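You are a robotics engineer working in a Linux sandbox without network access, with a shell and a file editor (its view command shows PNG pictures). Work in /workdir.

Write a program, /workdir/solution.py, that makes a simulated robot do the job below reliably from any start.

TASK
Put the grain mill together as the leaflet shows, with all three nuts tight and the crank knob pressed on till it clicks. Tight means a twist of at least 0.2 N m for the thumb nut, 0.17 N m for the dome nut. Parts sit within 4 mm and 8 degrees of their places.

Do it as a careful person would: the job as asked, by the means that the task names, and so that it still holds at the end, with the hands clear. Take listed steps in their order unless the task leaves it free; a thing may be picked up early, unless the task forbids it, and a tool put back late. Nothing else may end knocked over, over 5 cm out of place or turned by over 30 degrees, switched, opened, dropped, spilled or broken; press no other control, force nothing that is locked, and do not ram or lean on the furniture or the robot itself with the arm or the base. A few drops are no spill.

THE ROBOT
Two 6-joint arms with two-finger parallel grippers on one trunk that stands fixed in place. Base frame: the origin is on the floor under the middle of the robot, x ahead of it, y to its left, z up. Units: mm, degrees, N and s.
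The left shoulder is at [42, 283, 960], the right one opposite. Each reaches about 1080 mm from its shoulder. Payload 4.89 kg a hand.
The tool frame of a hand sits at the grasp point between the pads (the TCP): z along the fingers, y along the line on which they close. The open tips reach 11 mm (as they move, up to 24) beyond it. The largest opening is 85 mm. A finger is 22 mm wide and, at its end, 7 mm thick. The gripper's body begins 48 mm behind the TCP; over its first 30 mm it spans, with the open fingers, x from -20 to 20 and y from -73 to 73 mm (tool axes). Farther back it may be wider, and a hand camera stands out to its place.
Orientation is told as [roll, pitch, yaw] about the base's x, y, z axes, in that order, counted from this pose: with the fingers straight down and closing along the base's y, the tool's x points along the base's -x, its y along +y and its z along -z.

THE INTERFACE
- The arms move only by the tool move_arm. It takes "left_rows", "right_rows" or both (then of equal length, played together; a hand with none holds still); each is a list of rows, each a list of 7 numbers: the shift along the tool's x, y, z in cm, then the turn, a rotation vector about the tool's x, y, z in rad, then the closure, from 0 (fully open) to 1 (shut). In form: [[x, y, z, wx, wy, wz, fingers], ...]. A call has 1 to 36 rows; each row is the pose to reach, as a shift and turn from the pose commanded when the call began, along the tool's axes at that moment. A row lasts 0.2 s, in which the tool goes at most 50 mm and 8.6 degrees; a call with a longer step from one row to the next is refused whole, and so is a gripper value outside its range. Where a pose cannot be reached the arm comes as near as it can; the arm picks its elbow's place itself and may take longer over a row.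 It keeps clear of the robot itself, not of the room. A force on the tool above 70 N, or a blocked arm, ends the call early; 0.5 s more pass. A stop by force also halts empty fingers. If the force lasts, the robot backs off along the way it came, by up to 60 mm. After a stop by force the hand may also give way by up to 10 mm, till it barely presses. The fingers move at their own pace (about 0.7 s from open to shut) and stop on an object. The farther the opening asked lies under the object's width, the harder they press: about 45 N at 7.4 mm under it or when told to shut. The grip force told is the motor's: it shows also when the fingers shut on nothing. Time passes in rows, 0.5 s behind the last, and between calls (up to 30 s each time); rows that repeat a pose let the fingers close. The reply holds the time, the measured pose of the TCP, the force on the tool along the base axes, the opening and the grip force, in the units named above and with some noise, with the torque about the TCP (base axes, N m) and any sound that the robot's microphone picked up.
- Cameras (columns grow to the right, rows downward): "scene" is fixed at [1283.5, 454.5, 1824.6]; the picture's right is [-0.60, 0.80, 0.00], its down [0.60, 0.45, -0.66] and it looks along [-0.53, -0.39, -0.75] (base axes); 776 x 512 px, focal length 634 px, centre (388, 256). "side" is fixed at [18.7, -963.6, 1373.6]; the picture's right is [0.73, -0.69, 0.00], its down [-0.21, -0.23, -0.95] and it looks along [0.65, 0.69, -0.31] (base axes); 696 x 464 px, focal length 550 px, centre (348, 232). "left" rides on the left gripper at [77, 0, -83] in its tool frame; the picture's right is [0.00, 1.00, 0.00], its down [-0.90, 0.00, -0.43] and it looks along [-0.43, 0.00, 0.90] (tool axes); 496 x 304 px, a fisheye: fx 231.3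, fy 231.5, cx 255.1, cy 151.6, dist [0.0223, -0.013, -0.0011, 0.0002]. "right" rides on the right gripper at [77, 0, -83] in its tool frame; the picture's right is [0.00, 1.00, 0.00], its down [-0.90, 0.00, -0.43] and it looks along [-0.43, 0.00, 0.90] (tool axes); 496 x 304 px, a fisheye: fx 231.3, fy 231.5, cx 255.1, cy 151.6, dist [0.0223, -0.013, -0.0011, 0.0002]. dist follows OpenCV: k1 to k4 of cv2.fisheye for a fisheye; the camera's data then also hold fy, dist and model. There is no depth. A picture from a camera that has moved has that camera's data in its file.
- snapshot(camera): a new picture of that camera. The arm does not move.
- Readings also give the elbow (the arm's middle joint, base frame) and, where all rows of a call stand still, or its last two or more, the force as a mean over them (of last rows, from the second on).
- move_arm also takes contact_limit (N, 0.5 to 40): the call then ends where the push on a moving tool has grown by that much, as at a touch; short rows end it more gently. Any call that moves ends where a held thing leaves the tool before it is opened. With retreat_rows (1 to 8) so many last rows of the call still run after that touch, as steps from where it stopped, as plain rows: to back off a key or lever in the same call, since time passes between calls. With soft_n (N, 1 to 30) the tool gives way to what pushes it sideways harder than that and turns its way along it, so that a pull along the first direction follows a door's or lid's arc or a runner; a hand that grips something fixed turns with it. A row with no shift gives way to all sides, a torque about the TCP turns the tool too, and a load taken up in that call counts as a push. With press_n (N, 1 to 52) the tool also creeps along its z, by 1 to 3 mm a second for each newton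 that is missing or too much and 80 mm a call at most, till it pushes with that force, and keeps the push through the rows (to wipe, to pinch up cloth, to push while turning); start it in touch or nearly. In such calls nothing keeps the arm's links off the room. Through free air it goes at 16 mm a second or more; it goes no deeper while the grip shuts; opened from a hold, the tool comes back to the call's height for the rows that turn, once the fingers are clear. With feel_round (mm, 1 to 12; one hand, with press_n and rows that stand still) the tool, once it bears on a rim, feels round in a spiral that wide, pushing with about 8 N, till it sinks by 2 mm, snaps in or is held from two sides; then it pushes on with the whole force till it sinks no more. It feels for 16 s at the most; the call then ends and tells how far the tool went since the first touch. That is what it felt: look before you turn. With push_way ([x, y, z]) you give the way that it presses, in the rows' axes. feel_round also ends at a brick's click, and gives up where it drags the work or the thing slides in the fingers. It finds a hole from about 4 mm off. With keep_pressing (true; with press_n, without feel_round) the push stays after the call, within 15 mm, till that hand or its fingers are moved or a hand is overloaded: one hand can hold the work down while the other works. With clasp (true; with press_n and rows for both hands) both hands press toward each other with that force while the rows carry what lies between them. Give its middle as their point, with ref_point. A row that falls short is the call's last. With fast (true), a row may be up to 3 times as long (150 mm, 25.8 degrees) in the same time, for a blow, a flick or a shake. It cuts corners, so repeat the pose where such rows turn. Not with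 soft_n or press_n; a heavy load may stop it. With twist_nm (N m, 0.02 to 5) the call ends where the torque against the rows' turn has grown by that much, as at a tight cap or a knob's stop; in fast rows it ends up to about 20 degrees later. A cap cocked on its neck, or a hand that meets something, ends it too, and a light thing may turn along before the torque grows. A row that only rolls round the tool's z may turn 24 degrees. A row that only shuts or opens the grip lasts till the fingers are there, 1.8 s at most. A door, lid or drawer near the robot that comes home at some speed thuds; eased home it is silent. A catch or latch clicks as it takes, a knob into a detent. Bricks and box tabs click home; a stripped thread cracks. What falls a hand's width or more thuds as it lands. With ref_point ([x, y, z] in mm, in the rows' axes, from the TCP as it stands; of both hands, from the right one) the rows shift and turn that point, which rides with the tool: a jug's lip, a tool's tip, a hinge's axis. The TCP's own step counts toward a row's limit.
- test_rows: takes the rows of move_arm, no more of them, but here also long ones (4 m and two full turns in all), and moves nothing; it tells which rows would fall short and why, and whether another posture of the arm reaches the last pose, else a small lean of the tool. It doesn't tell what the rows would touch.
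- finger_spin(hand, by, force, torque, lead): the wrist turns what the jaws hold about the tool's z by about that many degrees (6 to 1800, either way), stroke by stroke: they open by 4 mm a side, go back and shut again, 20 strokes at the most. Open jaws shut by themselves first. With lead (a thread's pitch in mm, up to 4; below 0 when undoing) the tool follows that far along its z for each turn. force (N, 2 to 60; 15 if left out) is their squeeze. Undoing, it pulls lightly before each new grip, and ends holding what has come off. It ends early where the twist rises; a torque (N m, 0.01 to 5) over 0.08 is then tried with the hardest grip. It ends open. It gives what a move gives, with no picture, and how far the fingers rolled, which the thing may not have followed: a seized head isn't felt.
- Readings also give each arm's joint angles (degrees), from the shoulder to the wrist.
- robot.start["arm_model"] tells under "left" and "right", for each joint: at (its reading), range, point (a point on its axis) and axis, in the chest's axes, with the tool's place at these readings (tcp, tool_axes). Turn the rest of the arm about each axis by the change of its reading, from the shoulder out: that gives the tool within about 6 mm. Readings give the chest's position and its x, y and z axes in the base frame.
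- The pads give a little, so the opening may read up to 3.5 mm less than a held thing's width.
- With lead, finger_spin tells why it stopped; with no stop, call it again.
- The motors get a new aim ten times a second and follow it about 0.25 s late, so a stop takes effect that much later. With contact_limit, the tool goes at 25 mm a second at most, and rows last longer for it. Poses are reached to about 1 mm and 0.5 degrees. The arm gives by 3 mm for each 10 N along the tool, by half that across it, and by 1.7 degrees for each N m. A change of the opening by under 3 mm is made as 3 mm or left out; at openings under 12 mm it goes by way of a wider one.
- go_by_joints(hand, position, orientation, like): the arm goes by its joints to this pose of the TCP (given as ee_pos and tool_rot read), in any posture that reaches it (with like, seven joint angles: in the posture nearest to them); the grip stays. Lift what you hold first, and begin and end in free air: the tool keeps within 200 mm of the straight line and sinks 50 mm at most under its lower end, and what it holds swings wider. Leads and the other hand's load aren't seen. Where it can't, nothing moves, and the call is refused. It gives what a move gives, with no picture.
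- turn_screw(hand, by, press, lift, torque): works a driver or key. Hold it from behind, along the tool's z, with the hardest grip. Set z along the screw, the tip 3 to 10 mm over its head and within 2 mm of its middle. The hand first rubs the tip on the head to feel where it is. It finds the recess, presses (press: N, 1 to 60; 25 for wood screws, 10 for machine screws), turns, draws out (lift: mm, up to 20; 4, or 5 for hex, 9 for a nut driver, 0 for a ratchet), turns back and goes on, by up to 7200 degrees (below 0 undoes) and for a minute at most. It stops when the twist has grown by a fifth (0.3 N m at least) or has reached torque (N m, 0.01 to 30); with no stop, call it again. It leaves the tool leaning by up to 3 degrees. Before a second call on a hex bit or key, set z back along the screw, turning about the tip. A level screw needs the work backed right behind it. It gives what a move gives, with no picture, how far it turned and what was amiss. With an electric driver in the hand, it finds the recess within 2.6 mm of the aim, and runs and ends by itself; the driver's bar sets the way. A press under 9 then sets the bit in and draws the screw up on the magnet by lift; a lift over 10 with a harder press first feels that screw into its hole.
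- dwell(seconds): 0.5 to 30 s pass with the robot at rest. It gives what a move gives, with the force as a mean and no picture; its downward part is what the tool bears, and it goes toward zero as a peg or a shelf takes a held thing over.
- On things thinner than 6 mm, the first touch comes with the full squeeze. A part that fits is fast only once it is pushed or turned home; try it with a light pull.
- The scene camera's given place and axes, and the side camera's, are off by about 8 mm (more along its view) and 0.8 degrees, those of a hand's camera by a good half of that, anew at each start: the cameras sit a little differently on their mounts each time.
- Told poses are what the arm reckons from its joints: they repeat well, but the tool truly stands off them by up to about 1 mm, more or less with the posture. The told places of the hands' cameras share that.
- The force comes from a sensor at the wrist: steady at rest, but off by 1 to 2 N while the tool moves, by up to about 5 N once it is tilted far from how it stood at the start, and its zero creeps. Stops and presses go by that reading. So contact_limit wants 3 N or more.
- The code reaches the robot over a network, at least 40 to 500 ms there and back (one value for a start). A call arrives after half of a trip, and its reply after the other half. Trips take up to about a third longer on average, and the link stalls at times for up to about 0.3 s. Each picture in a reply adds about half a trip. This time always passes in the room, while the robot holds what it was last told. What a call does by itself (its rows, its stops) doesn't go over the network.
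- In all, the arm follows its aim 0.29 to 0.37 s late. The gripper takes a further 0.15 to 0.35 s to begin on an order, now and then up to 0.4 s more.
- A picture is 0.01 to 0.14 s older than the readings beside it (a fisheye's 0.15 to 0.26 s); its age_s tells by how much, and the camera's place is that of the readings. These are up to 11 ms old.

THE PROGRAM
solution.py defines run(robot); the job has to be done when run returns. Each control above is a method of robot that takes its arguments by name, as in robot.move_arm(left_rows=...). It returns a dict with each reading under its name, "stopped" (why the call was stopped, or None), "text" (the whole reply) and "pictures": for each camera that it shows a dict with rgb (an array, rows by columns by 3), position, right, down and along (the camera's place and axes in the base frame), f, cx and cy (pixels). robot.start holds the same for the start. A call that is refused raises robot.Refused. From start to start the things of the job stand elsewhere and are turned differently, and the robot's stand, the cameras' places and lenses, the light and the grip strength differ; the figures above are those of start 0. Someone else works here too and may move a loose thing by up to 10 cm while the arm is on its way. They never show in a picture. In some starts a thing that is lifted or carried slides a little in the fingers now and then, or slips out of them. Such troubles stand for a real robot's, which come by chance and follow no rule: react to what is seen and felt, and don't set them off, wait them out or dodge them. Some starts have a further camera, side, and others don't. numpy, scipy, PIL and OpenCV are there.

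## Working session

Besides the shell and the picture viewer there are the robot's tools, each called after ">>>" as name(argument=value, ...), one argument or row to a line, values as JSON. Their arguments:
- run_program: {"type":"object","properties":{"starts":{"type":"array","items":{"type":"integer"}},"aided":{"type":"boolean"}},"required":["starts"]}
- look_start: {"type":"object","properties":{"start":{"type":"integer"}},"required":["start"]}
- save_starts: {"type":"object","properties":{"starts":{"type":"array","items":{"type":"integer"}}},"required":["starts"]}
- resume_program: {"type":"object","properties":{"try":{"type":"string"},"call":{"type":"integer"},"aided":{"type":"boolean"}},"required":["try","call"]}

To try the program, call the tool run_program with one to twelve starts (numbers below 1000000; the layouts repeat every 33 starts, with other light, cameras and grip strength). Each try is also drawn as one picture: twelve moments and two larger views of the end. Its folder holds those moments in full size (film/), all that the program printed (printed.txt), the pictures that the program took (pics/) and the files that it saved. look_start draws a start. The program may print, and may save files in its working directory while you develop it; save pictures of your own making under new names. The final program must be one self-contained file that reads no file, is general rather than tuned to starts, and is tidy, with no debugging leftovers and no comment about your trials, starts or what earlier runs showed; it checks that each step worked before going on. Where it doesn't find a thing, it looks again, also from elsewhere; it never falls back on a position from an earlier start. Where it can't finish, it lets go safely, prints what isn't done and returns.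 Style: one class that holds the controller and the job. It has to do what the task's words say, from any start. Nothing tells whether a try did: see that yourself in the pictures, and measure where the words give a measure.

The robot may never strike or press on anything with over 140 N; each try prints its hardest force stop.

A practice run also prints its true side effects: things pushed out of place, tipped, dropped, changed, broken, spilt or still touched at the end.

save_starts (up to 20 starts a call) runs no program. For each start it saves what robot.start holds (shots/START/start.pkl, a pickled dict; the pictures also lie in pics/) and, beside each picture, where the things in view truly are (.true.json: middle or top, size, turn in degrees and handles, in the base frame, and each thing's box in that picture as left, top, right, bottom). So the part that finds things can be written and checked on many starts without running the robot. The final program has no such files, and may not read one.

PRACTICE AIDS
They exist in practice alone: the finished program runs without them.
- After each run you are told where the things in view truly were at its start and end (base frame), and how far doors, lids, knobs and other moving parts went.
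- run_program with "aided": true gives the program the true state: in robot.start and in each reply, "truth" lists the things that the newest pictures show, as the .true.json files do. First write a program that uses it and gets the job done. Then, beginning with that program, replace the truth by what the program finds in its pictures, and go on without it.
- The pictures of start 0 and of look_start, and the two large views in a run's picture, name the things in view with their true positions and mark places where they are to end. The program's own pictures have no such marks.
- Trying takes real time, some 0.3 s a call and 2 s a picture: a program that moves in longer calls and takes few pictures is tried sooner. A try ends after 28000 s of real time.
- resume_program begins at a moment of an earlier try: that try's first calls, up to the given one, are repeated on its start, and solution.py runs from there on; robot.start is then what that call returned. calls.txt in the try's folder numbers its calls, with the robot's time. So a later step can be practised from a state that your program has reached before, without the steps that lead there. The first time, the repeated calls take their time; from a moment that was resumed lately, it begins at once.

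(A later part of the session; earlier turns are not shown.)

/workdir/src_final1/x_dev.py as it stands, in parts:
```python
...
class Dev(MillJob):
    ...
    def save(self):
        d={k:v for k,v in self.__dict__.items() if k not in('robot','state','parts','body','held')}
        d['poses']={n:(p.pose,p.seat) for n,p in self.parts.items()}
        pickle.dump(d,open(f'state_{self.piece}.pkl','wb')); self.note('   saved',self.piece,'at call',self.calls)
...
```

View /workdir/end_043_k.png

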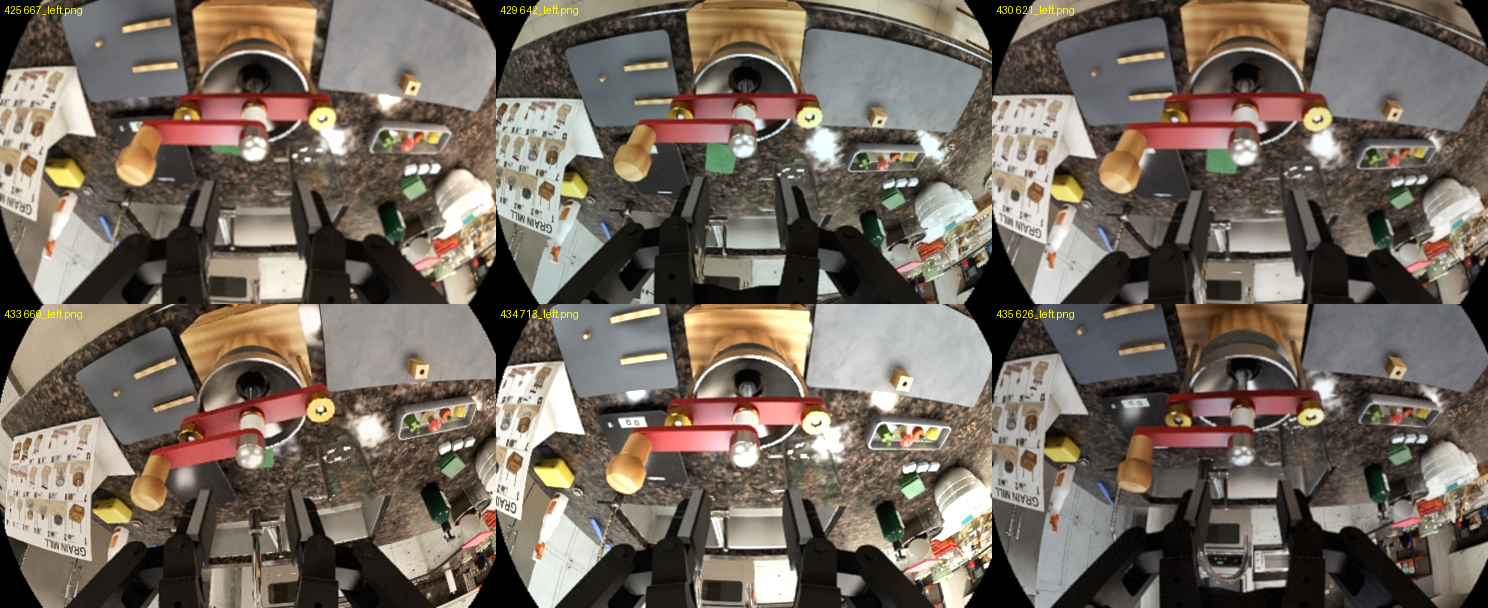

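```bash
cd /workdir && sed -n 135,330p src/g_handle.py; cat src/x_dev.py | head -80
```

```text
        score = self.rate(hand, puts, (hold.width, hold.width + 8), self.blocks(), step.rise + 2)
        score -= kind.misfits + abs(arm_posture(hand, puts).roll - self.wrist(hand)) / 120
        if score.max() == -np.inf:
            raise Trouble(f"the {step.name} cannot be put in from this grip")
        return kind.fits[score.argmax()]

    def peer_past(self, hand, step, goal):
        """Looks at a seat with the held part drawn aside, from over everything that the mill could put in the way."""
        over, balls = self.holding_at(hand, goal, step.gates.max()), self.held[hand].part.kind.balls
        away = unit(over[1] @ (1, 0, 0.3) * [-1, -1, 0])
        aside = over[0] + away * (20 + (balls[:, 3] - balls[:, :3] @ goal[1].T @ away).max()), over[1]
        centres, radii = hand_balls(hand, aside, self.tool_balls(hand))
        least = max(lift_needed(self.blocks(), centres, radii + 12), 0)
        for lift in (max(COUNTER + 205 - (centres[:, 2] - radii).min(), least), least):
            if self.route(hand, raised(aside, lift)):
                self.travel({hand: raised(aside, lift)}, rest=3)
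                return [self.look(hand)]
        return []

    def aim_at_seat(self, hand, step):
        """Brings the held part over its seat and measures both; gives the pose that it is to take."""
        spin = placed(yaw=self.best_spin(hand, step))
        views = self.peer_past(hand, step, compose(self.seat_of(step), spin))
        seat = self.measure_seat(step, views)
        if seat.score < 0.2:
            views += self.inspect(hand, [point_of(self.parts[step.on].pose, step.mouth)], 230, views)
            seat = self.measure_seat(step, views)
        self.travel({hand: self.holding_at(hand, compose(seat.pose, spin), step.rise)}, rest=3)
        goal = compose(self.measure_seat(step, views + [self.look(hand)]).pose, spin)
        self.settle(hand, self.holding_at(hand, goal, step.rise))
        return goal

    def wiggle(self, hand):
        """Twists the held part to and fro under a light push, as far as the hand has room, till its square drops in."""
        start, angles = self.held_pose(hand), np.arange(-48, 49, 4)
        room = self.room(hand, self.holding_at(hand, spun([start], angles)), [self.held[hand].width], self.blocks(["spindle"]))
        low, high = angles[(room < 0) & (angles < 0)].max(initial=-52) + 4, angles[(room < 0) & (angles > 0)].min(initial=52) - 4
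        for first, last in ((0, high), (high, low), (low, 0)):
            now = self.held_pose(hand)[0], start[1]
            self.bear_along(hand, 3, self.holding_at(hand, spun([now], np.linspace(first, last, abs(last - first) // 4 + 1))))
            if start[0][2] - self.held_pose(hand)[0][2] > 3:
                return True
        return False

    def circle_in(self, hand):
        """Slides the held part round in widening circles under a light push, till it sinks."""
        top = self.pose(hand)[0][2]
        for radius in (1.6, 2.5, 3.4, 4.3):
            position, matrix = self.aim[hand]
            ring = position + np.vstack([circle(radius, 0, int(8 * radius)), np.zeros((2, 3))])
            self.bear_along(hand, 3.5, (ring, np.array([matrix] * len(ring))))
            if top - self.pose(hand)[0][2] > 2.2:
                return True
        return False

    def centre_pin(self, hand):
        """Brings the spindle's pin, which takes the runner stone along, to the hole in the body."""
        self.shift(hand, (self.body.pose[0] - self.held_pose(hand)[0]) * [1, 1, 0], 2)
        return self.circle_in(hand)

    def is_caught(self, hand, shake):
        """Tells whether the held nut sits on its thread, which keeps it from going sideways."""
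        middle, places = self.aim[hand], []
        for across in (shake, -shake, 0):
            goal = middle[0] + across * unit(vec(1, 1, 0)) + 0.8 * UP, middle[1]
            self.glide({hand: goal}, 3, rest=2)
            self.aim[hand] = goal
            places.append(self.pose(hand)[0][:2])
        return np.linalg.norm(places[0] - places[1]) < 2 * shake - 2

    def work_in(self, hand, step, goal):
        """Lowers the held part into its seat, feeling for the way where it catches; tells whether it got there.

        The spindle can slide far in the fingers unseen, so where it stops inside its hole, it may well be home."""
        drop, last, stuck = self.held[hand].drop, step.gates.min(), np.inf
        for _ in range(len(step.gates) + 2):
            height = self.descend(hand, goal, step.gates, drop - 1 if drop else -6)
            jammed = height > stuck - 1.5
            if step.name in THREADS:
                if height < last + 2 and self.is_caught(hand, THREADS[step.name].shake):
                    return True
            elif height < last - (2 if jammed else 3.5):
                if height > drop + 4:
                    self.press(hand, 7, 8)
                return self.held_pose(hand)[0][2] - goal[0][2] < drop + 12
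            inside = step.keyed and height < step.gates.max() - 4
            if jammed:
                return inside and step.name == "spindle"
            stuck, remedies = height, [self.wiggle if inside else self.circle_in]
            if inside and step.name == "spindle":
                remedies.insert(int(height > 19.5), self.centre_pin)
            any(remedy(hand) for remedy in remedies)
            position, matrix = self.held_pose(hand)
            goal = np.append(position[:2], goal[0][2]), rot_z(yaw_of(matrix))
        return False

    def count_as_in(self, part, matrix):
        """Counts a part as sitting in its seat, turned so."""
        seat = compose(inverse(self.body.pose), self.seat_of(STEPS[part.name]))
        self.seat(part, placed(*seat[0], yaw_of(self.body.pose[1].T @ matrix)))

    def put_in(self, name):
        """Takes a part and sets it in its seat; one that slips out on the last stretch may well drop home."""
        step, part = STEPS[name], self.parts[name]
        hand = self.pick(part)
        for _ in range(3):
            goal = self.aim_at_seat(hand, step)
            try:
                seated = self.work_in(hand, step, goal)
            except Trouble:
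                if not self.held[hand]:
                    self.count_as_in(part, goal[1])
                raise
            if seated:
                if self.held[hand].drop:
                    self.shift(hand, 1.2 * UP)
                self.release(hand)
                self.count_as_in(part, part.pose[1])
                return
            self.glide({hand: raised(self.aim[hand], goal[0][2] + step.rise - self.held_pose(hand)[0][2])}, 8)
        raise Trouble(f"the {name} does not go into its seat")

    # ------------------------------------------------------------ moving the mill

    @staticmethod
    def spare_reach(pose):
        """How much reach upright hands have to spare over the nuts and the knob of a mill that stands so."""
        spots = carried(pose, np.array([[POST, 0, 248], [-POST, 0, 248], [0, 0, 290], [PIN, 0, 305]]))
        return np.max([reach_margin(hand, (spots, np.broadcast_to(DOWN, spots.shape + (3,)))) for hand in SIDE], 0).min(-1)

    def site_score(self, sites):
        """Rates places for the body, as far as there is a lack of reach over its nuts or of room round it."""
        outline = carried(sites, self.body.kind.balls[self.body.kind.balls[:, 2] == 0, :3])
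        small = [each for name in LONG_PARTS + SMALL_PARTS if self.parts[name].pose is not None
                 for each in part_blocks(self.parts[name].kind, self.parts[name].pose)]
        room, elbow_room = (block_offsets(blocks, outline)[0].min((-2, -1), initial=99)
                            for blocks in (self.blocks(without=["body"])[1:], np.reshape(small, (-1, 8))))
        return Record(reach=self.spare_reach(sites), room=room, elbow_room=elbow_room)

    def best_site(self):
        """A free place between the boards where the nuts are in reach and the opening faces the robot."""
        board = self.fixtures["small board"][0]
        places = np.array([(board[0] + x, board[1] + y, COUNTER) for x in range(-65, 40, 5) for y in range(190, 280, 5)])
        site = self.site_score((places, np.broadcast_to(rot_z(-90), (len(places), 3, 3))))
        score = (1.5 * np.minimum(site.reach, 14) + 3 * np.minimum(site.room, 9) + np.minimum(site.room, 20) / 2
                 + np.minimum(site.elbow_room, 58) - np.linalg.norm(places - self.body.pose[0], axis=1) / 10)
        return places[score.argmax()], rot_z(-90)

    def hang_mill(self, pose):
        """Looks whether the body has slid or swung in the two hands, and if so brings it back into this pose."""
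        views, best = [self.look(hand) for hand in SIDE], None
        for slide, swing, tilt in product((0, 5, 10, 15), (0, -4, 4, -8, 8, -13, 13), (0, -4, 4, -8, 8)):
            start = compose(compose(pose, ((POST_GRIP - slide) * UP, turn((swing, tilt, 0)))), placed(0, 0, -POST_GRIP))
            found = self.measure(self.body, views, (6, 6, 6, 5, 5, 3), None, 6, start)
            best = found if not best or found.score > best.score else best
            if best.score > 0.52:
                break
        if best.score > 0.4 and np.linalg.norm(best.pose[0] - pose[0]) > 4:
            change = compose(pose, inverse(best.pose))
            self.glide({hand: compose(change, self.aim[hand]) for hand in SIDE}, 5)

    def carry_mill(self, goal):
        """Lifts the body by its two posts, a hand on each, and sets it down a quarter turn at most from how it was."""
        start = self.body.pose
        share, spin = np.linspace(0, 1, 12), wrap(yaw_of(goal[1]) - yaw_of(start[1]))
        way = start[0] + np.outer(share, (goal[0] - start[0]) * [1, 1, 0]), start[1] @ rot_z(spin * share)
        balls, end = self.body.kind.balls, (way[0][-1], way[1][-1])
        lift = np.clip(lift_needed(self.blocks(without=["body"])[1:], carried(way, balls[:, :3]), balls[:, 3]).max(), 0, 60) + 10
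        posts, grips, backs = {}, {}, {}
        for hand, side in SIDE.items():
            matrix = rot_z(180 + 115 * side) @ rot_y(-40) @ DOWN
            posts[hand] = carried(way, vec(side * POST * np.sign(way[1][6, 1, 0]), 0, POST_GRIP)[None])[:, 0]
            grips[hand] = posts[hand][0] - matrix[:, 2] * (tip_reach(8) - 12), matrix
            backs[hand] = 15 * UP - 40 * matrix[:, 2]
            self.closure[hand] = closure_for(32)
        self.travel({hand: (place + backs[hand], matrix) for hand, (place, matrix) in grips.items()})
        if not self.glide(grips, 5, contact_limit=8):
            self.set_jaws(SIDE, 0)
        if all(abs(self.opening(hand) - 8) < 3 for hand in SIDE):
            self.glide({hand: raised(self.aim[hand], lift) for hand in SIDE}, 8, rest=3)
            self.hang_mill(raised(start, lift))
            self.play(self.paced({hand: (place + posts[hand] - posts[hand][0], np.array([matrix] * len(share)), 8)
                                  for hand, (place, matrix) in self.aim.items()}, 3))
            self.hang_mill(raised(end, lift))
            self.glide({hand: raised(self.aim[hand], -lift - 2) for hand in SIDE}, 2.5)
            self.set_mill(end)
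        self.set_jaws(SIDE, 32)
        self.glide({hand: (self.aim[hand][0] + backs[hand], self.aim[hand][1]) for hand in SIDE})

    def site_mill(self):
        """Turns and moves the body where its nuts would be out of reach, its opening faces away or it crowds the parts."""
        level = True
        for moves in range(5):
            spin, site = wrap(-90 - yaw_of(self.body.pose[1])), self.site_score(self.body.pose)
            if level and abs(spin) < 30 and site.reach > 4 and (moves or site.elbow_room > 45):
                return


# ======================= DEV ONLY =======================
import pickle, time, os, traceback
TRUTH_NAMES = {'mill body':'body','mill spring':'spring','mill spindle':'spindle','stone casing':'casing','grain hopper':'hopper','mill bridge':'bridge','bronze bushing':'bushing','nylon collar':'collar','mill crank':'crank','flour tray':'tray','crank knob':'knob'}
def r1(v,d=1): return np.round(np.asarray(v,float),d).tolist()
class Dev(MillJob):
    calls=0; out=None; trace=[]; metas=[]; seen={}; piece=0; saved=0; depth=0
    def __init__(self, robot, closure=None):
        if 'left_ee_pos' not in robot.start or robot.start.get('time_s',1)>0:
            st=dict(robot.dwell(seconds=.5)); st['pictures']={h:robot.snapshot(camera=h)['pictures'][h] for h in SIDE}; self.calls=3
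            class Proxy:
                start=st
                def __getattr__(s,k): return getattr(real,k)
            real,robot=robot,Proxy()
        super().__init__(robot); self.closure.update(closure or {})
    def note(self,*a):
        if Dev.out is None: Dev.out=open('log.txt','w')
        print(f"#{self.calls} t{self.state['time_s']:.0f}",*a,file=Dev.out,flush=True)
    def command(self, control, **a):
        try:
            return super().command(control, **a)
        except self.robot.Refused as e:
            self.note('REFUSED',e); raise
        finally:
            self.calls+=1; s=self.state
            self.trace.append((self.calls,control,a,{k:v for k,v in s.items() if k not in('pictures','truth')}))
            hs=[h for h in SIDE if h+'_rows' in a]; opts={k:v for k,v in a.items() if 'rows' not in k and k!='push_way'}
            ex=self.extra()
            if opts or s['stopped'] or ex:
                for h in hs:
                    where=seen_from(self.body.pose,self.held_pose(h)[0] if self.held[h] else self.pose(h)[0]) if self.body.pose else self.pose(h)[0]
                    self.note('    ',h[0],opts,r1(where),'F',r1(s[h+'_force']),'Mz',s[h+'_moment'][2],'op',s[h+'_opening'],s[h+'_grasp_force'],'q',round(s[h+'_joint angles'][-1]),(s['stopped'] or '').split(';')[0].replace('stopped in row','STOP').replace(' hand): the force on the tool changed by as much as was asked',')')[:90],ex)
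    def extra(self):
        return ' | '.join(l for l in self.state['text'].split('\n') if l.strip() and 'stops so far' not in l and not any(l.startswith(k) for k in('time','left','right','chest','stopped')))[:200]
    def truth(self, r):
        out={}
        for t in r['truth'] if isinstance(r['truth'],list) else r['truth']['things']:
            n=TRUTH_NAMES.get(t['name'],t['name'])
            if n=='thumb nut': n='second thumb nut' if 'first thumb nut' in out else 'first thumb nut'
            out[n]=t
        return out
    def snapshot(self, hand):
        r=self.robot.snapshot(camera=hand); self.calls+=1; picture=r['pictures'][hand]
        v=new_view(picture, compose(told_eye(picture), inverse(self.told_mount[hand])), self.opening(hand))
        T=self.truth(r) if r.get('truth') else {}; self.seen.update(T); v.call=self.calls; h=self.held[hand]
        self.metas.append(dict(call=self.calls,hand=hand,lens=v.lens,tool=v.tool,opening=v.opening,truth=T,mount=self.mount.get(hand),piece=self.piece,
                               held=h and (h.part.name,h.pose),poses={n:(p.pose,p.seat) for n,p in self.parts.items()}))
        return v
    def err(self,name,pose):
        ts=[t for n,t in self.seen.items() if PART_KINDS.get(n)==PART_KINDS[name]]
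        if not ts or pose is None: return ''
        c=point_of(pose,self.parts[name].shape.centre); t=min(ts,key=lambda t:np.linalg.norm(vec(*t['centre'])-c))
        return f"err {r1(c-t['centre'])} tilt {slant(pose[1]):.0f}/{t['tilt']} yaw {yaw_of(pose[1]):.0f}/{t['yaw']:.0f}"
    def gauge(self, hold, view, mount):
        old=hold.gripped; super().gauge(hold,view,mount); c=hold.part.shape.centre
        self.note('  gauge' if hold.gripped is old else '  gauge SLID',r1(point_of(hold.pose,c)-point_of(old,c)),r1(turn_of(hold.pose[1]@old[1].T)),f'{hold.score:.2f}',self.err(hold.part.name,compose(view.tool,hold.pose)))
    def confirm(self, part, hand):
        ok=super().confirm(part,hand)
        self.note(' confirm',part.name,ok,len(part.views),f'{match_score(part.shape,part.pose,sights_of(part.views)):.2f}',self.err(part.name,part.pose)); return ok
    def hunt(self, part, attempt):
        super().hunt(part,attempt); self.note(' HUNT',part.name,attempt,self.err(part.name,part.pose))
    def reach_for(self, part, planner):
        p=super().reach_for(part,planner)
        self.note(' plan',planner.__name__,*(p and (p.hand,f'{p.score:.1f} cost {p.grip.cost:.1f} play {p.play} tilt {slant(compose(p.start,p.grip.pose)[1]@DOWN):.0f} drop {p.grip.drop}',self.err(part.name,part.pose)) or ['NONE'])); return p
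    def hang_mill(self,pose):
        a=dict(self.aim); t=time.process_time(); super().hang_mill(pose)
        self.note('  hang',[r1(self.aim[h][0]-a[h][0]) for h in SIDE],f'{time.process_time()-t:.0f}s',self.err('body',pose))
    def is_caught(self,hand,shake):
        r=super().is_caught(hand,shake); a,b=[t[3] for t in self.trace[-3:-1]]
        self.note('  caught',r,r1(np.linalg.norm(vec(*a[hand+'_ee_pos'])-b[hand+'_ee_pos'])),'of',2*shake,'dF',r1(vec(*a[hand+'_force'])-b[hand+'_force'])); return r
    def press_tight(self,hand,nut):
        r=super().press_tight(hand,nut); self.note('  felt',nut.name,round(r,2)); return r
    def still_there(self,plan):
        r=super().still_there(plan)
        if not r: self.note('  NOT THERE')
        return r
    def measure(self, part, views, slack, focus=None, spread=3, start=None):
        f=super().measure(part,views,slack,focus,spread,start)
        if spread==3 and (start is None or part is self.body or slack[0]==2.5):
```

```bash
cd /workdir && cat > strip.py <<'E'
import sys,glob,os
from PIL import Image,ImageDraw
r=sys.argv[1]; a,b=int(sys.argv[2]),int(sys.argv[3])
ps=sorted(glob.glob('runs/'+r+'/pics/*.png'),key=lambda p:int(os.path.basename(p).split('_')[0]))
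ps=[p for p in ps if a<=int(os.path.basename(p).split('_')[0])<=b]
W,H=372,228;n=4
im=Image.new('RGB',(W*n,H*((len(ps)+n-1)//n)))
for i,p in enumerate(ps):
    x=Image.open(p).convert('RGB').resize((W,H))
    ImageDraw.Draw(x).text((4,4),os.path.basename(p),fill=(255,255,0))
    im.paste(x,((i%n)*W,(i//n)*H))
im.save(sys.argv[4])
print(len(ps))
E
python3 strip.py 043_start431 165 250 s431.png; grep -c . runs/041_start4*/printed.txt runs/042_start4*/printed.txt | tr '\n' ' '; grep -h "not in its seat\|missed" runs/04[12]_start4*/printed.txt | sort | uniq -c
```

```text
27
runs/041_start400/printed.txt:2 runs/041_start401/printed.txt:1 runs/041_start402/printed.txt:2 runs/041_start403/printed.txt:1 runs/041_start404/printed.txt:1 runs/041_start405/printed.txt:1 runs/041_start406/printed.txt:2 runs/041_start407/printed.txt:1 runs/041_start408/printed.txt:2 runs/041_start409/printed.txt:1 runs/041_start410/printed.txt:2 runs/041_start411/printed.txt:2 runs/042_start412/printed.txt:1 runs/042_start413/printed.txt:1 runs/042_start414/printed.txt:1 runs/042_start415/printed.txt:1 runs/042_start416/printed.txt:1 runs/042_start417/printed.txt:1 runs/042_start418/printed.txt:11 runs/042_start419/printed.txt:2 runs/042_start420/printed.txt:1 runs/042_start421/printed.txt:4 runs/042_start422/printed.txt:7 runs/042_start423/printed.txt:2       4 the grip on the knob missed
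      1 the grip on the second thumb nut missed
```

View /workdir/s431.png

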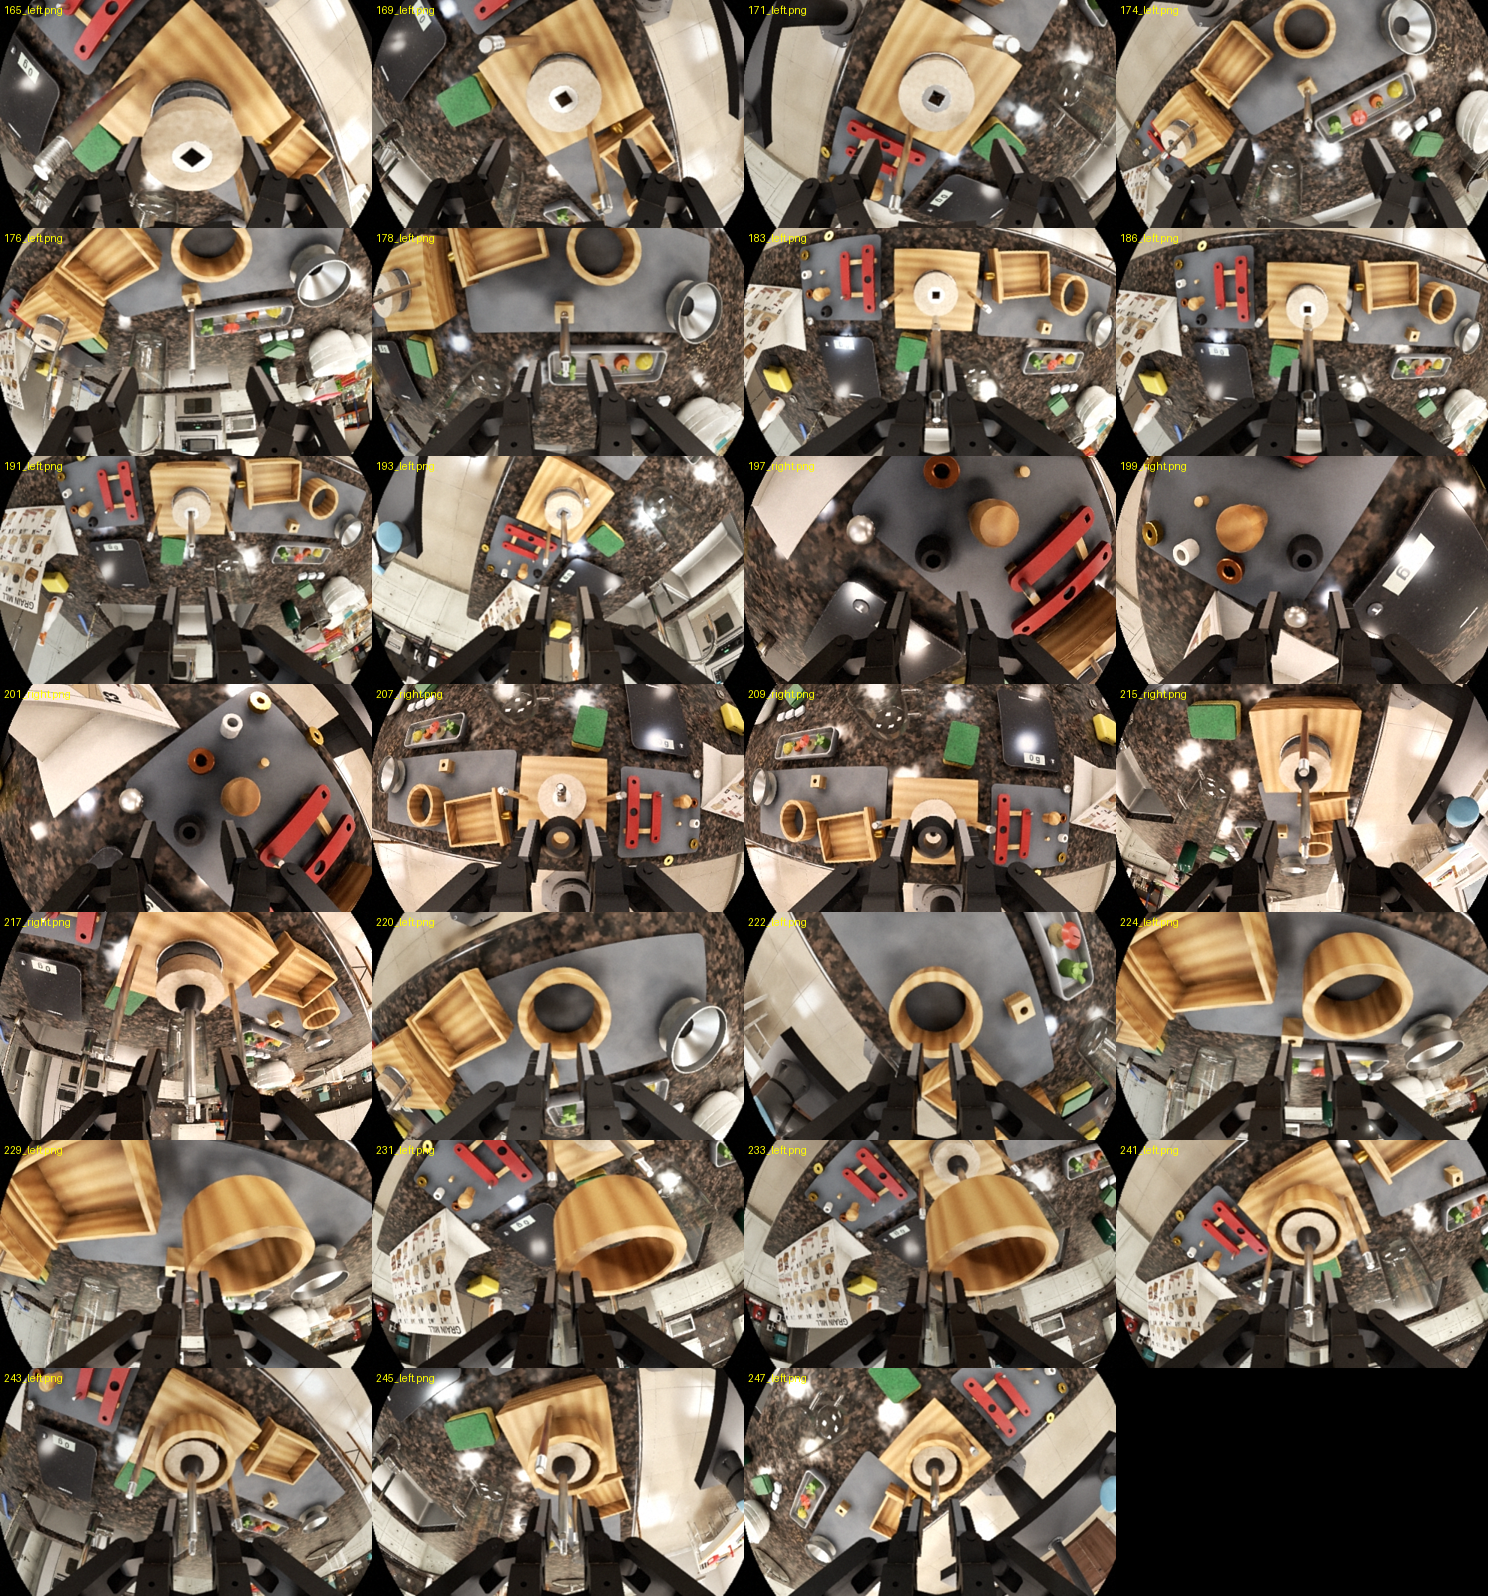

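```bash
cd /workdir && grep -n "def check_seat" -A42 src/f_look.py; grep -n "def measure\b" -A22 src/f_look.py; grep -n '"casing"' src/*.py | head; grep -h "measure casing\|casing" runs/04[12]_start4*/log.txt | head -30
```

```text
328:    def check_seat(self, part):
329-        """Makes sure by sight that a part sits in its seat; gives the views and the pose seen in them."""
330-        views = []
331-        for again in (False, True):
332-            views += self.look_at(part, earlier=views)
333-            lifts = (0, 17, 22) if part.name == "spindle" else (0, 4, 8, 14, 21) if again else (0,)
334-            fits = [self.measure(part, views, (2.5, 2.5, 2.5, 4, 4, 3), start=raised(part.pose, lift)) for lift in lifts]
335-            found = max(fits, key=lambda found: found.score)
336-            shift, matrix = compose(inverse(part.pose), found.pose)
337-            if found.score > 0.3 and np.linalg.norm(shift / STEPS[part.name].slop) < 1 and slant(matrix) < 7:
338-                return views, found.pose
339-        part.seat, part.perched = None, found.score > 0.3
340-        part.pose, part.lost_at = found.pose if part.perched else None, part.pose[0]
341-        raise Trouble(f"the {part.name} is not in its seat")
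342-
343-    def find_front(self):
344-        """The body looks the same from both sides when seen from above, so its faces are looked at."""
345-        sides = sorted((compose(self.body.pose, placed(yaw=yaw)) for yaw in (0, 180)), key=lambda pose: -pose[1][:, 1] @ (1, 0.3, 0))
346-        for count, pose in enumerate(sides * 2):
347-            face = point_of(pose, (0, -75, 45))
348-            views = self.inspect(nearer_hand(face - 100 * pose[1][:, 1]), [face], 230, toward=pose[1][:, 1] - UP)
349-            if views and angle_between(-pose[1][:, 1], views[0].eye[0] - face) < 58:
350-                self.set_mill(pose)
351-                self.measure_mill(views)
352-                signs = front_signs(views[0], self.body.pose)
353-                if signs and (signs[0] == signs[1] or count > 1):
354-                    self.set_mill(compose(self.body.pose, placed(yaw=0 if signs[0] else 180)))
355-                    return
356-        raise Trouble("the body's opening was not seen")
265:    def measure(self, part, views, slack, focus=None, spread=3, start=None):
266-        """Fits a part of the mill among the others; gives its pose and how well it shows there."""
267-        start = start or part.pose
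268-        shape, sights = self.in_mill(part, part.pose if part is self.body else start, focus), sights_of(views)
269-        pose = fit(shape, start, sights, slack, spreads=(spread, 2.5, 2, 1.5, 1, 1))
270-        return Record(pose=pose, score=edge_score(shape, pose, sights))
271-
272-    def measure_mill(self, views, shifts=((0, 0),), reach=18, spin=10):
273-        """Fits the mill where it was; where that is not borne out, scans for it so far round places shifted so."""
274-        def worth(found):
275-            return found.score * min(edges_in_view(shape, found.pose, sights) / 80, 1)
276-
277-        shape, sights = self.in_mill(self.body, self.body.pose), sights_of(views)
278-        last = placed(*self.body.pose[0][:2], COUNTER, yaw_of(self.body.pose[1]))
279-        if edges_in_view(shape, last, sights) < 40 and not self.mill_lost:
280-            return
281-        found = self.measure(self.body, views, (1.5, 1.5, 0.02, 0.01, 0.01, 1), start=last)
282-        if views and found.score < 0.62:
283-            turns = last[1] @ yaws(5, spin + 1, -spin)
284-            hits = [hit for shift in shifts for hit in scan(shape, last[0] + (*shift, 0), turns, [COUNTER], sights, reach)[:3]]
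285-            starts = [last] + [pose for _, pose in sorted(hits, key=lambda hit: -hit[0])[:4]]
286-            other = max((self.measure(self.body, views, (4, 4, 0.02, 0.01, 0.01, 3), None, spread, start)
287-                         for start in starts for spread in (3, 6)), key=worth)
src/b_parts.py:89:    "casing": round_kind(50, 50, 10, side_grips(10, [41], (-45, -30, 30, 45, 60), 42, (-45, 45)), 40, play=14),
src/b_parts.py:146:    step("casing", "body", (0, 0, 75), (42,), (0, 0, 75), 110, rise=170),
src/b_parts.py:147:    step("hopper", "casing", (0, 0, 43), (18, 7), around=55, rise=127),
src/c_shape.py:180:    "casing": new_shape(5, tube("wood", 39.8, 50, 50)),
src/d_search.py:281:    **{name: new_look(name, TIPPED, FEW_TIPPED) for name in ("bed stone", "runner stone", "casing", "hopper")},
src/d_search.py:288:                for name, tilt in (("bed stone", 90), ("runner stone", 90), ("casing", 90), ("hopper", 84))}
src/d_search.py:294:BIG_PARTS = ("tray", "hopper", "casing", "runner stone", "bed stone")
src/h_job.py:335:                *mount("bed stone", "spring", "runner stone", "spindle", "feed cone", "casing", "hopper"),
#27 t68  stock casing [744.0, 311.0, 923.0] 
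#169 t446 == 8 mount_part casing cpu 84 rss 215
#174 t460  confirm casing True 2 0.62 
#193 t510   meas casing  2 0.69 [0.4, -0.7, -1.3] [-0.4, 0.2, 0.0] 
#205 t540   meas casing focus 1 0.63 [0.2, -0.7, -0.0] [0.0, -0.0, 0.0] 
#207 t544   meas casing focus 2 0.65 [0.1, -0.5, -0.0] [-0.0, 0.0, 0.0] 
#27 t75  stock casing [729.0, 399.0, 922.0] 
#153 t441 == 8 mount_part casing cpu 75 rss 223
#158 t456  confirm casing True 2 0.67 
#176 t506   meas casing  2 0.68 [-0.6, -0.8, -0.6] [-0.5, 0.7, 0.0] 
#188 t535   meas casing focus 1 0.63 [-0.4, -0.5, -0.0] [0.0, 0.0, 0.0] 
#190 t540   meas casing focus 2 0.65 [-0.3, -0.7, -0.0] [-0.0, 0.0, 0.0] 
#27 t67  stock casing [793.0, 255.0, 923.0] 
#135 t366 == 8 mount_part casing cpu 89 rss 198
#140 t378  confirm casing True 2 0.63 
#158 t422   meas casing  2 0.63 [0.3, -0.1, 0.1] [-0.1, -0.0, 0.0] 
#168 t442   meas casing focus 0 0.00 [0.0, 0.0, 0.0] [0.0, 0.0, 0.0] 
#170 t450   meas casing focus 1 0.62 [0.0, -0.1, 0.0] [0.0, -0.0, 0.0] 
#172 t456   meas casing focus 2 0.63 [0.3, 0.1, 0.0] [-0.0, 0.0, -0.0] 
#27 t72  stock casing [712.0, 344.0, 923.0] 
#147 t386 == 8 mount_part casing cpu 80 rss 207
#152 t398  confirm casing True 2 0.63 
#171 t444   meas casing  2 0.63 [-0.1, -0.6, 0.3] [-0.2, 0.2, 0.0] 
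#183 t471   meas casing focus 1 0.52 [-0.0, -0.9, 0.0] [0.0, -0.0, 0.0] 
#185 t476   meas casing focus 2 0.63 [-0.1, -0.8, -0.0] [-0.0, 0.0, 0.0] 
#27 t65  stock casing [822.0, 425.0, 923.0] 
#157 t402 == 8 mount_part casing cpu 113 rss 211
#162 t415  confirm casing True 2 0.59 
#180 t459   meas casing  2 0.54 [0.1, -0.1, 0.0] [-0.0, 0.5, 0.0] 
#192 t486   meas casing focus 1 0.38 [-0.9, 0.0, -0.0] [-0.0, -0.0, -0.0] 
```

```bash
cd /workdir && python3 strip.py 043_start431 248 330 s431.png; sed -n 128,165p src/b_parts.py; awk '$1>=215 && $1<=300 {printf "%s:%s:%s ",$1,$2,substr($4,1,2)}' runs/043_start431/calls.txt
```

```text
24


def step(name, on, seat, gates, mouth=None, around=40, keyed=False, rise=None, slop=(3.2, 3.2, 3.2)):
    """A step of the leaflet: the part goes to a seat on another, through narrow places at these heights over it.

    It comes in from rise over the seat, which is measured by what shows around its mouth.
    A keyed part has a square at its last narrow place. Slop tells how far from its seat the part may be seen."""
    return Record(name=name, on=on, seat=placed(*seat), gates=vec(*gates), around=around, keyed=keyed, slop=slop,
                  mouth=vec(*mouth or (0, 0, KINDS[on].height)), rise=rise or max(gates) + 8)


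ON_THREAD = (3.2, 3.2, 6.4)
STEPS = {each.name: each for each in [
    step("bed stone", "body", (0, 0, 75), (8,), (0, 0, 75), 110),
    step("spring", "bed stone", (0, 0, 0), (20,)),
    step("runner stone", "body", (0, 0, 95), (8,), (0, 0, 75), 110),
    step("spindle", "runner stone", (0, 0, -37), (59, 22, 17), keyed=True, rise=100, slop=(6, 6, 5)),
    step("feed cone", "spindle", (0, 0, 59), (118, 104, 96)),
    step("casing", "body", (0, 0, 75), (42,), (0, 0, 75), 110, rise=170),
    step("hopper", "casing", (0, 0, 43), (18, 7), around=55, rise=127),
    step("bridge", "body", (0, 0, 175), (60, 22, 6), around=75),
    step("first thumb nut", "body", (POST, 0, 192.5), (4.5,), (POST, 0, 197), slop=ON_THREAD),
    step("second thumb nut", "body", (-POST, 0, 192.5), (4.5,), (-POST, 0, 197), slop=ON_THREAD),
    step("bushing", "spindle", (0, 0, 118), (59, 45, 37, 9)),
    step("collar", "spindle", (0, 0, 137), (40, 26, 18)),
    step("crank", "spindle", (0, 0, 157), (20, 6), keyed=True),
    step("dome nut", "spindle", (0, 0, 171.3), (5.7,), slop=ON_THREAD),
    step("knob", "crank", (PIN, 0, 10), (20,), (PIN, 0, 30), slop=(9, 9, 4.5)),
    step("tray", "body", (0, -84, 11.4), (0,), (0, -75, 40), 90),
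]}

# A nut's pitch, its height when down, the twist that it needs and the one that it gets, a shift that its thread
# does not give way to, and the opening and height at which fingertips bear on its top.
THUMB_THREAD = Record(pitch=1.25, home=185, tight=0.2, twist=0.25, shake=2.5, opening=11, bearing=15)
THREADS = {"first thumb nut": THUMB_THREAD, "second thumb nut": THUMB_THREAD,
           "dome nut": Record(pitch=1.0, home=223, tight=0.17, twist=0.22, shake=4, opening=0, bearing=21)}
TRAY_HOME = -27.0
215:631.1:mo 216:634.2:mo 217:634.6:sn 218:639.9:mo 219:640.3:sn 220:644.2:mo 221:644.6:sn 222:654.0:mo 223:657.5:mo 224:658.8:mo 225:660.7:mo 226:664.6:mo 227:665.0:sn 228:669.7:mo 229:670.1:sn 230:675.8:mo 231:676.2:sn 232:679.5:mo 233:679.8:sn 234:683.4:mo 235:683.8:sn 236:687.3:mo 237:689.1:mo 238:692.1:mo 239:692.4:sn 240:699.4:mo 241:699.8:sn 242:704.8:mo 243:705.3:sn 244:715.2:mo 245:717.2:mo 246:719.1:mo 247:722.7:mo 248:723.1:sn 249:726.4:mo 250:726.8:sn 251:730.9:mo 252:733.0:mo 253:735.0:mo 254:737.1:mo 255:739.5:mo 256:741.5:mo 257:742.7:mo 258:746.9:mo 259:751.5:mo 260:751.9:sn 261:756.9:mo 262:757.4:sn 263:764.3:mo 264:764.7:sn 265:768.2:mo 266:770.2:mo 267:772.6:mo 268:778.2:mo 269:778.6:sn 270:782.4:mo 271:782.9:sn 272:791.1:mo 273:792.9:mo 274:796.0:mo 275:796.4:sn 276:800.4:mo 277:800.8:sn 278:805.3:mo 279:805.7:sn 280:811.0:mo 281:811.4:sn 282:817.5:mo 283:817.9:sn 284:821.3:mo 285:823.1:mo 286:825.5:mo 287:829.4:mo 288:829.8:sn 289:833.0:mo 290:833.4:sn 291:837.0:mo 292:838.6:mo 293:840.8:mo 294:842.4:mo 295:844.6:mo 296:847.2:mo 297:847.7:sn 298:851.7:mo 299:852.1:sn 300:856.6:mo 
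```

View /workdir/s431.png

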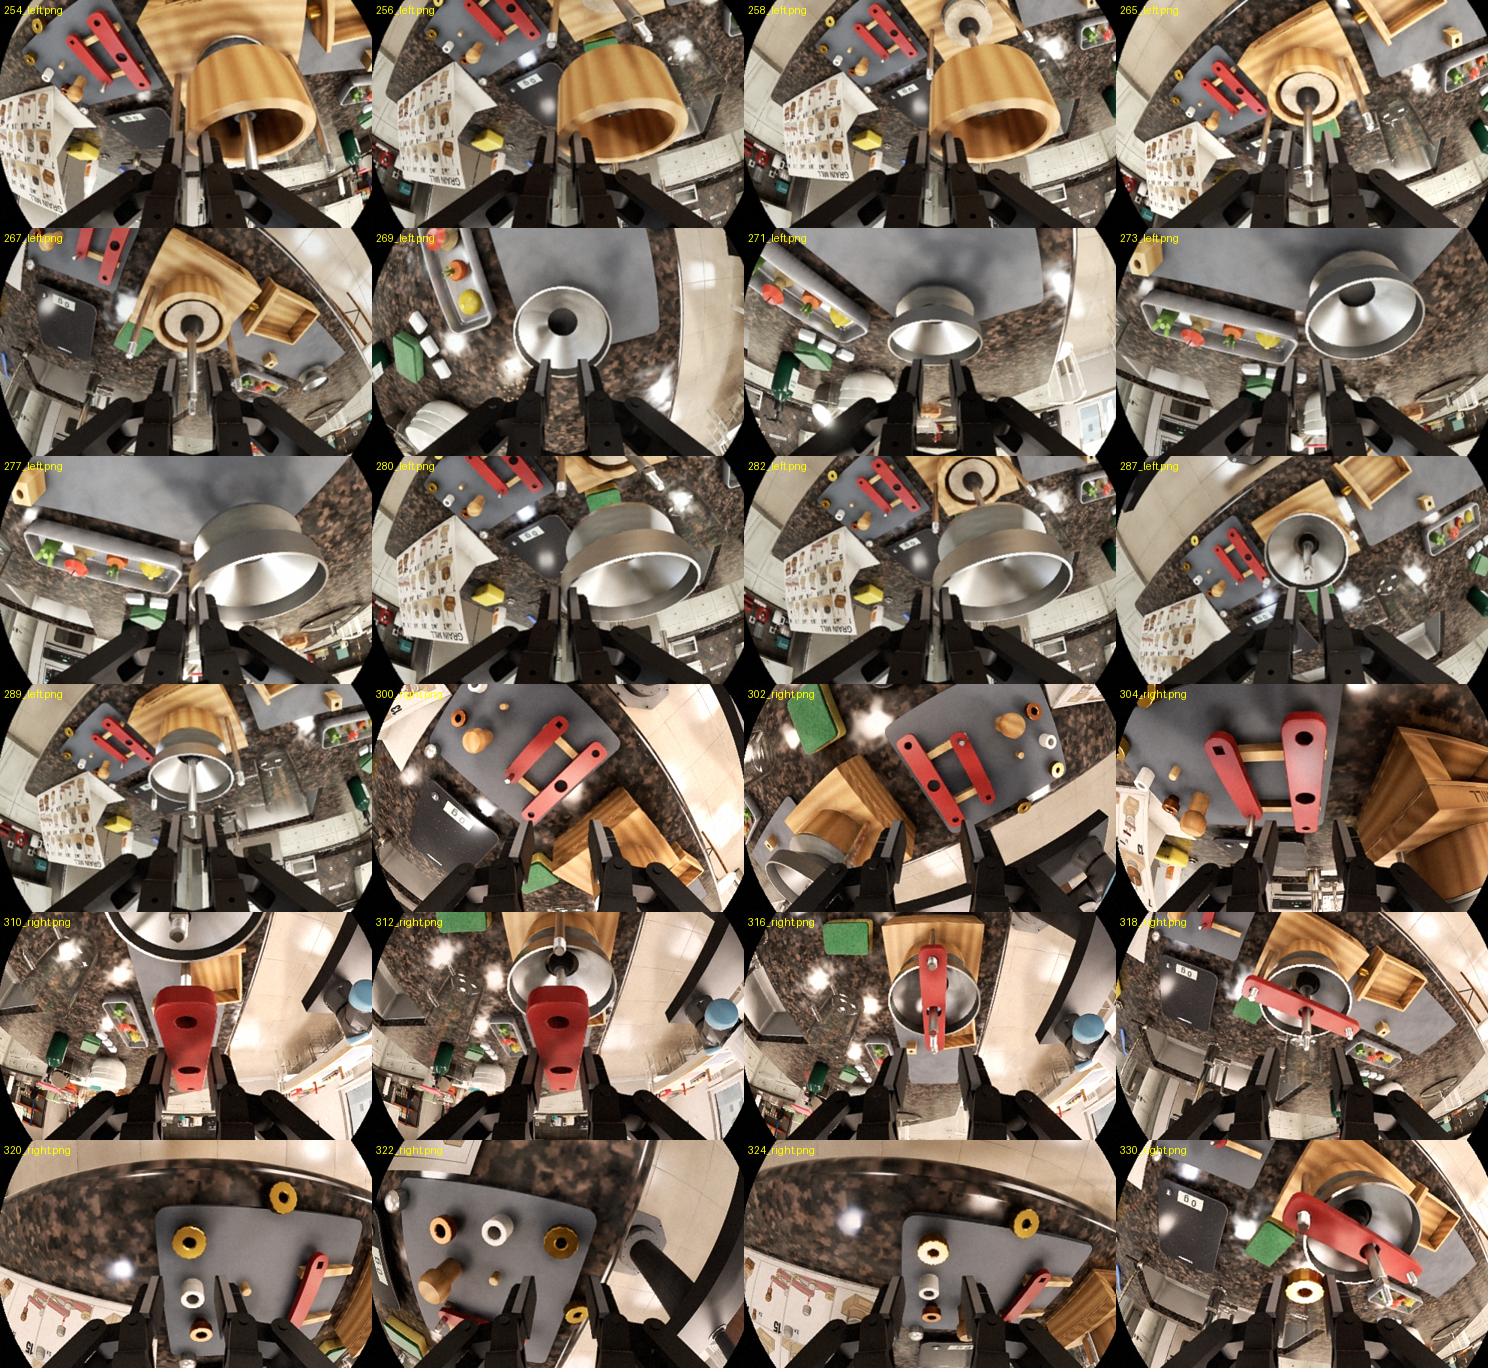

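```bash
cd /workdir && python3 strip.py 043_start427 75 135 s427.png
```

```text
20
```

View /workdir/s427.png

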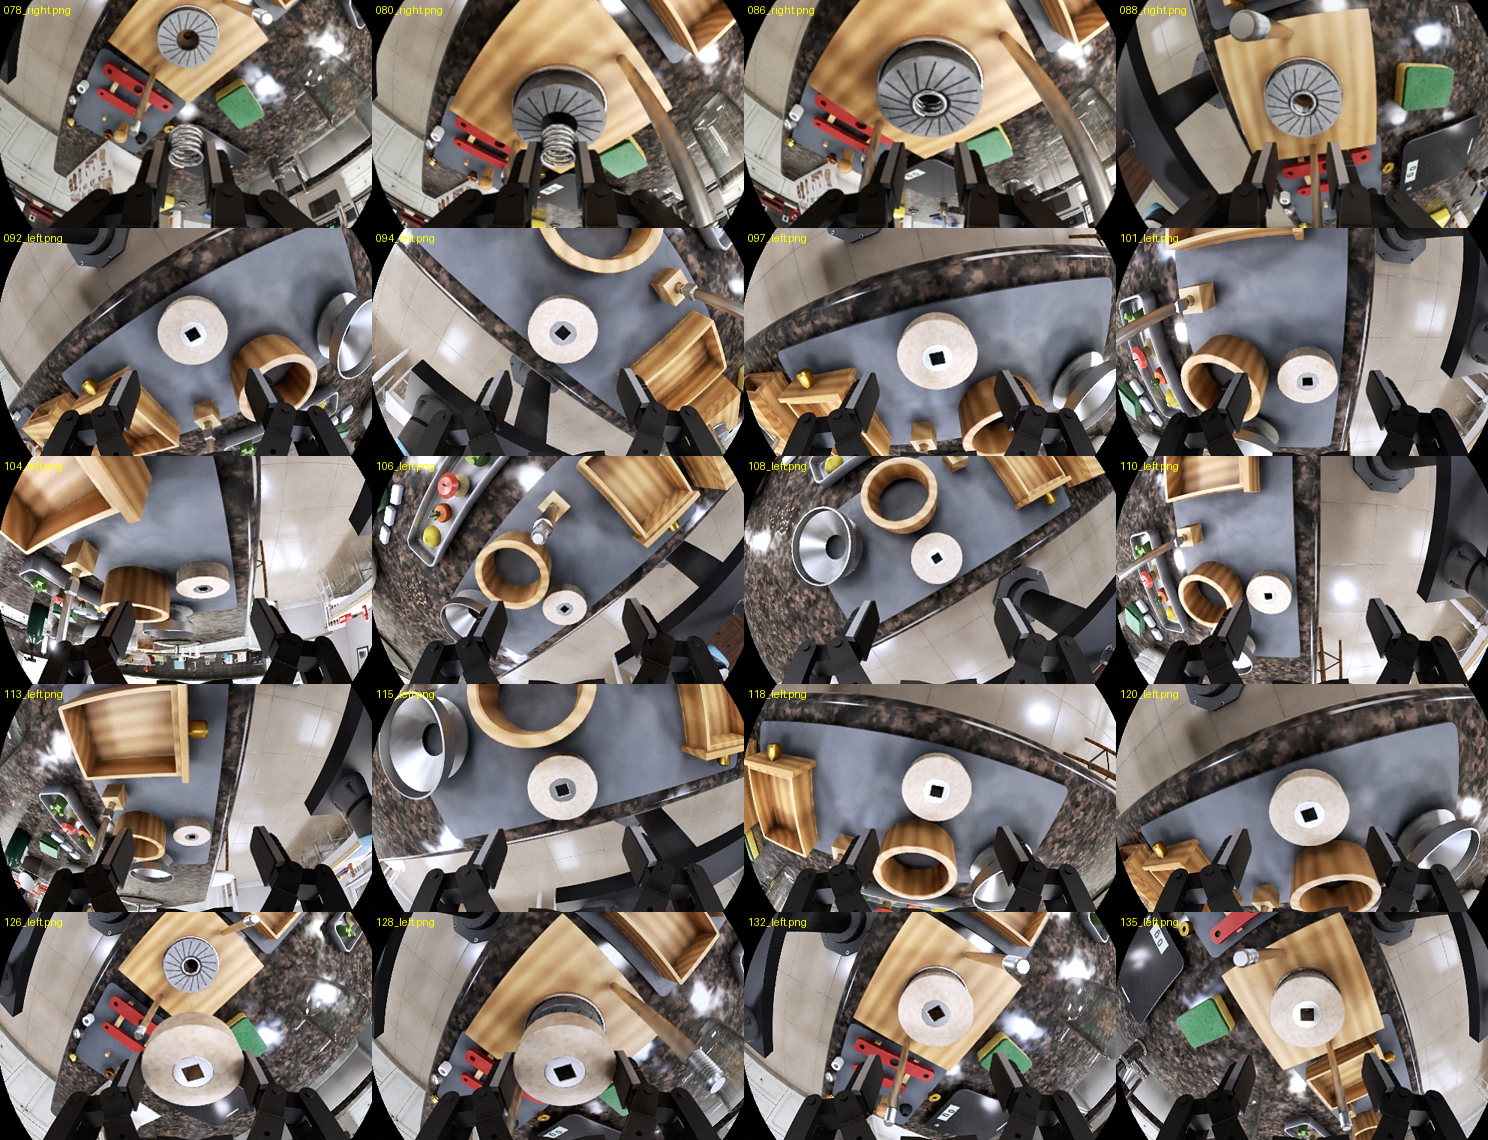

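```bash
cd /workdir && cmp solution.py final_0415.py && cat > solution.py <<'E'
def run(robot):
    print(robot.start["text"])
E
```

```text
(no output)
```

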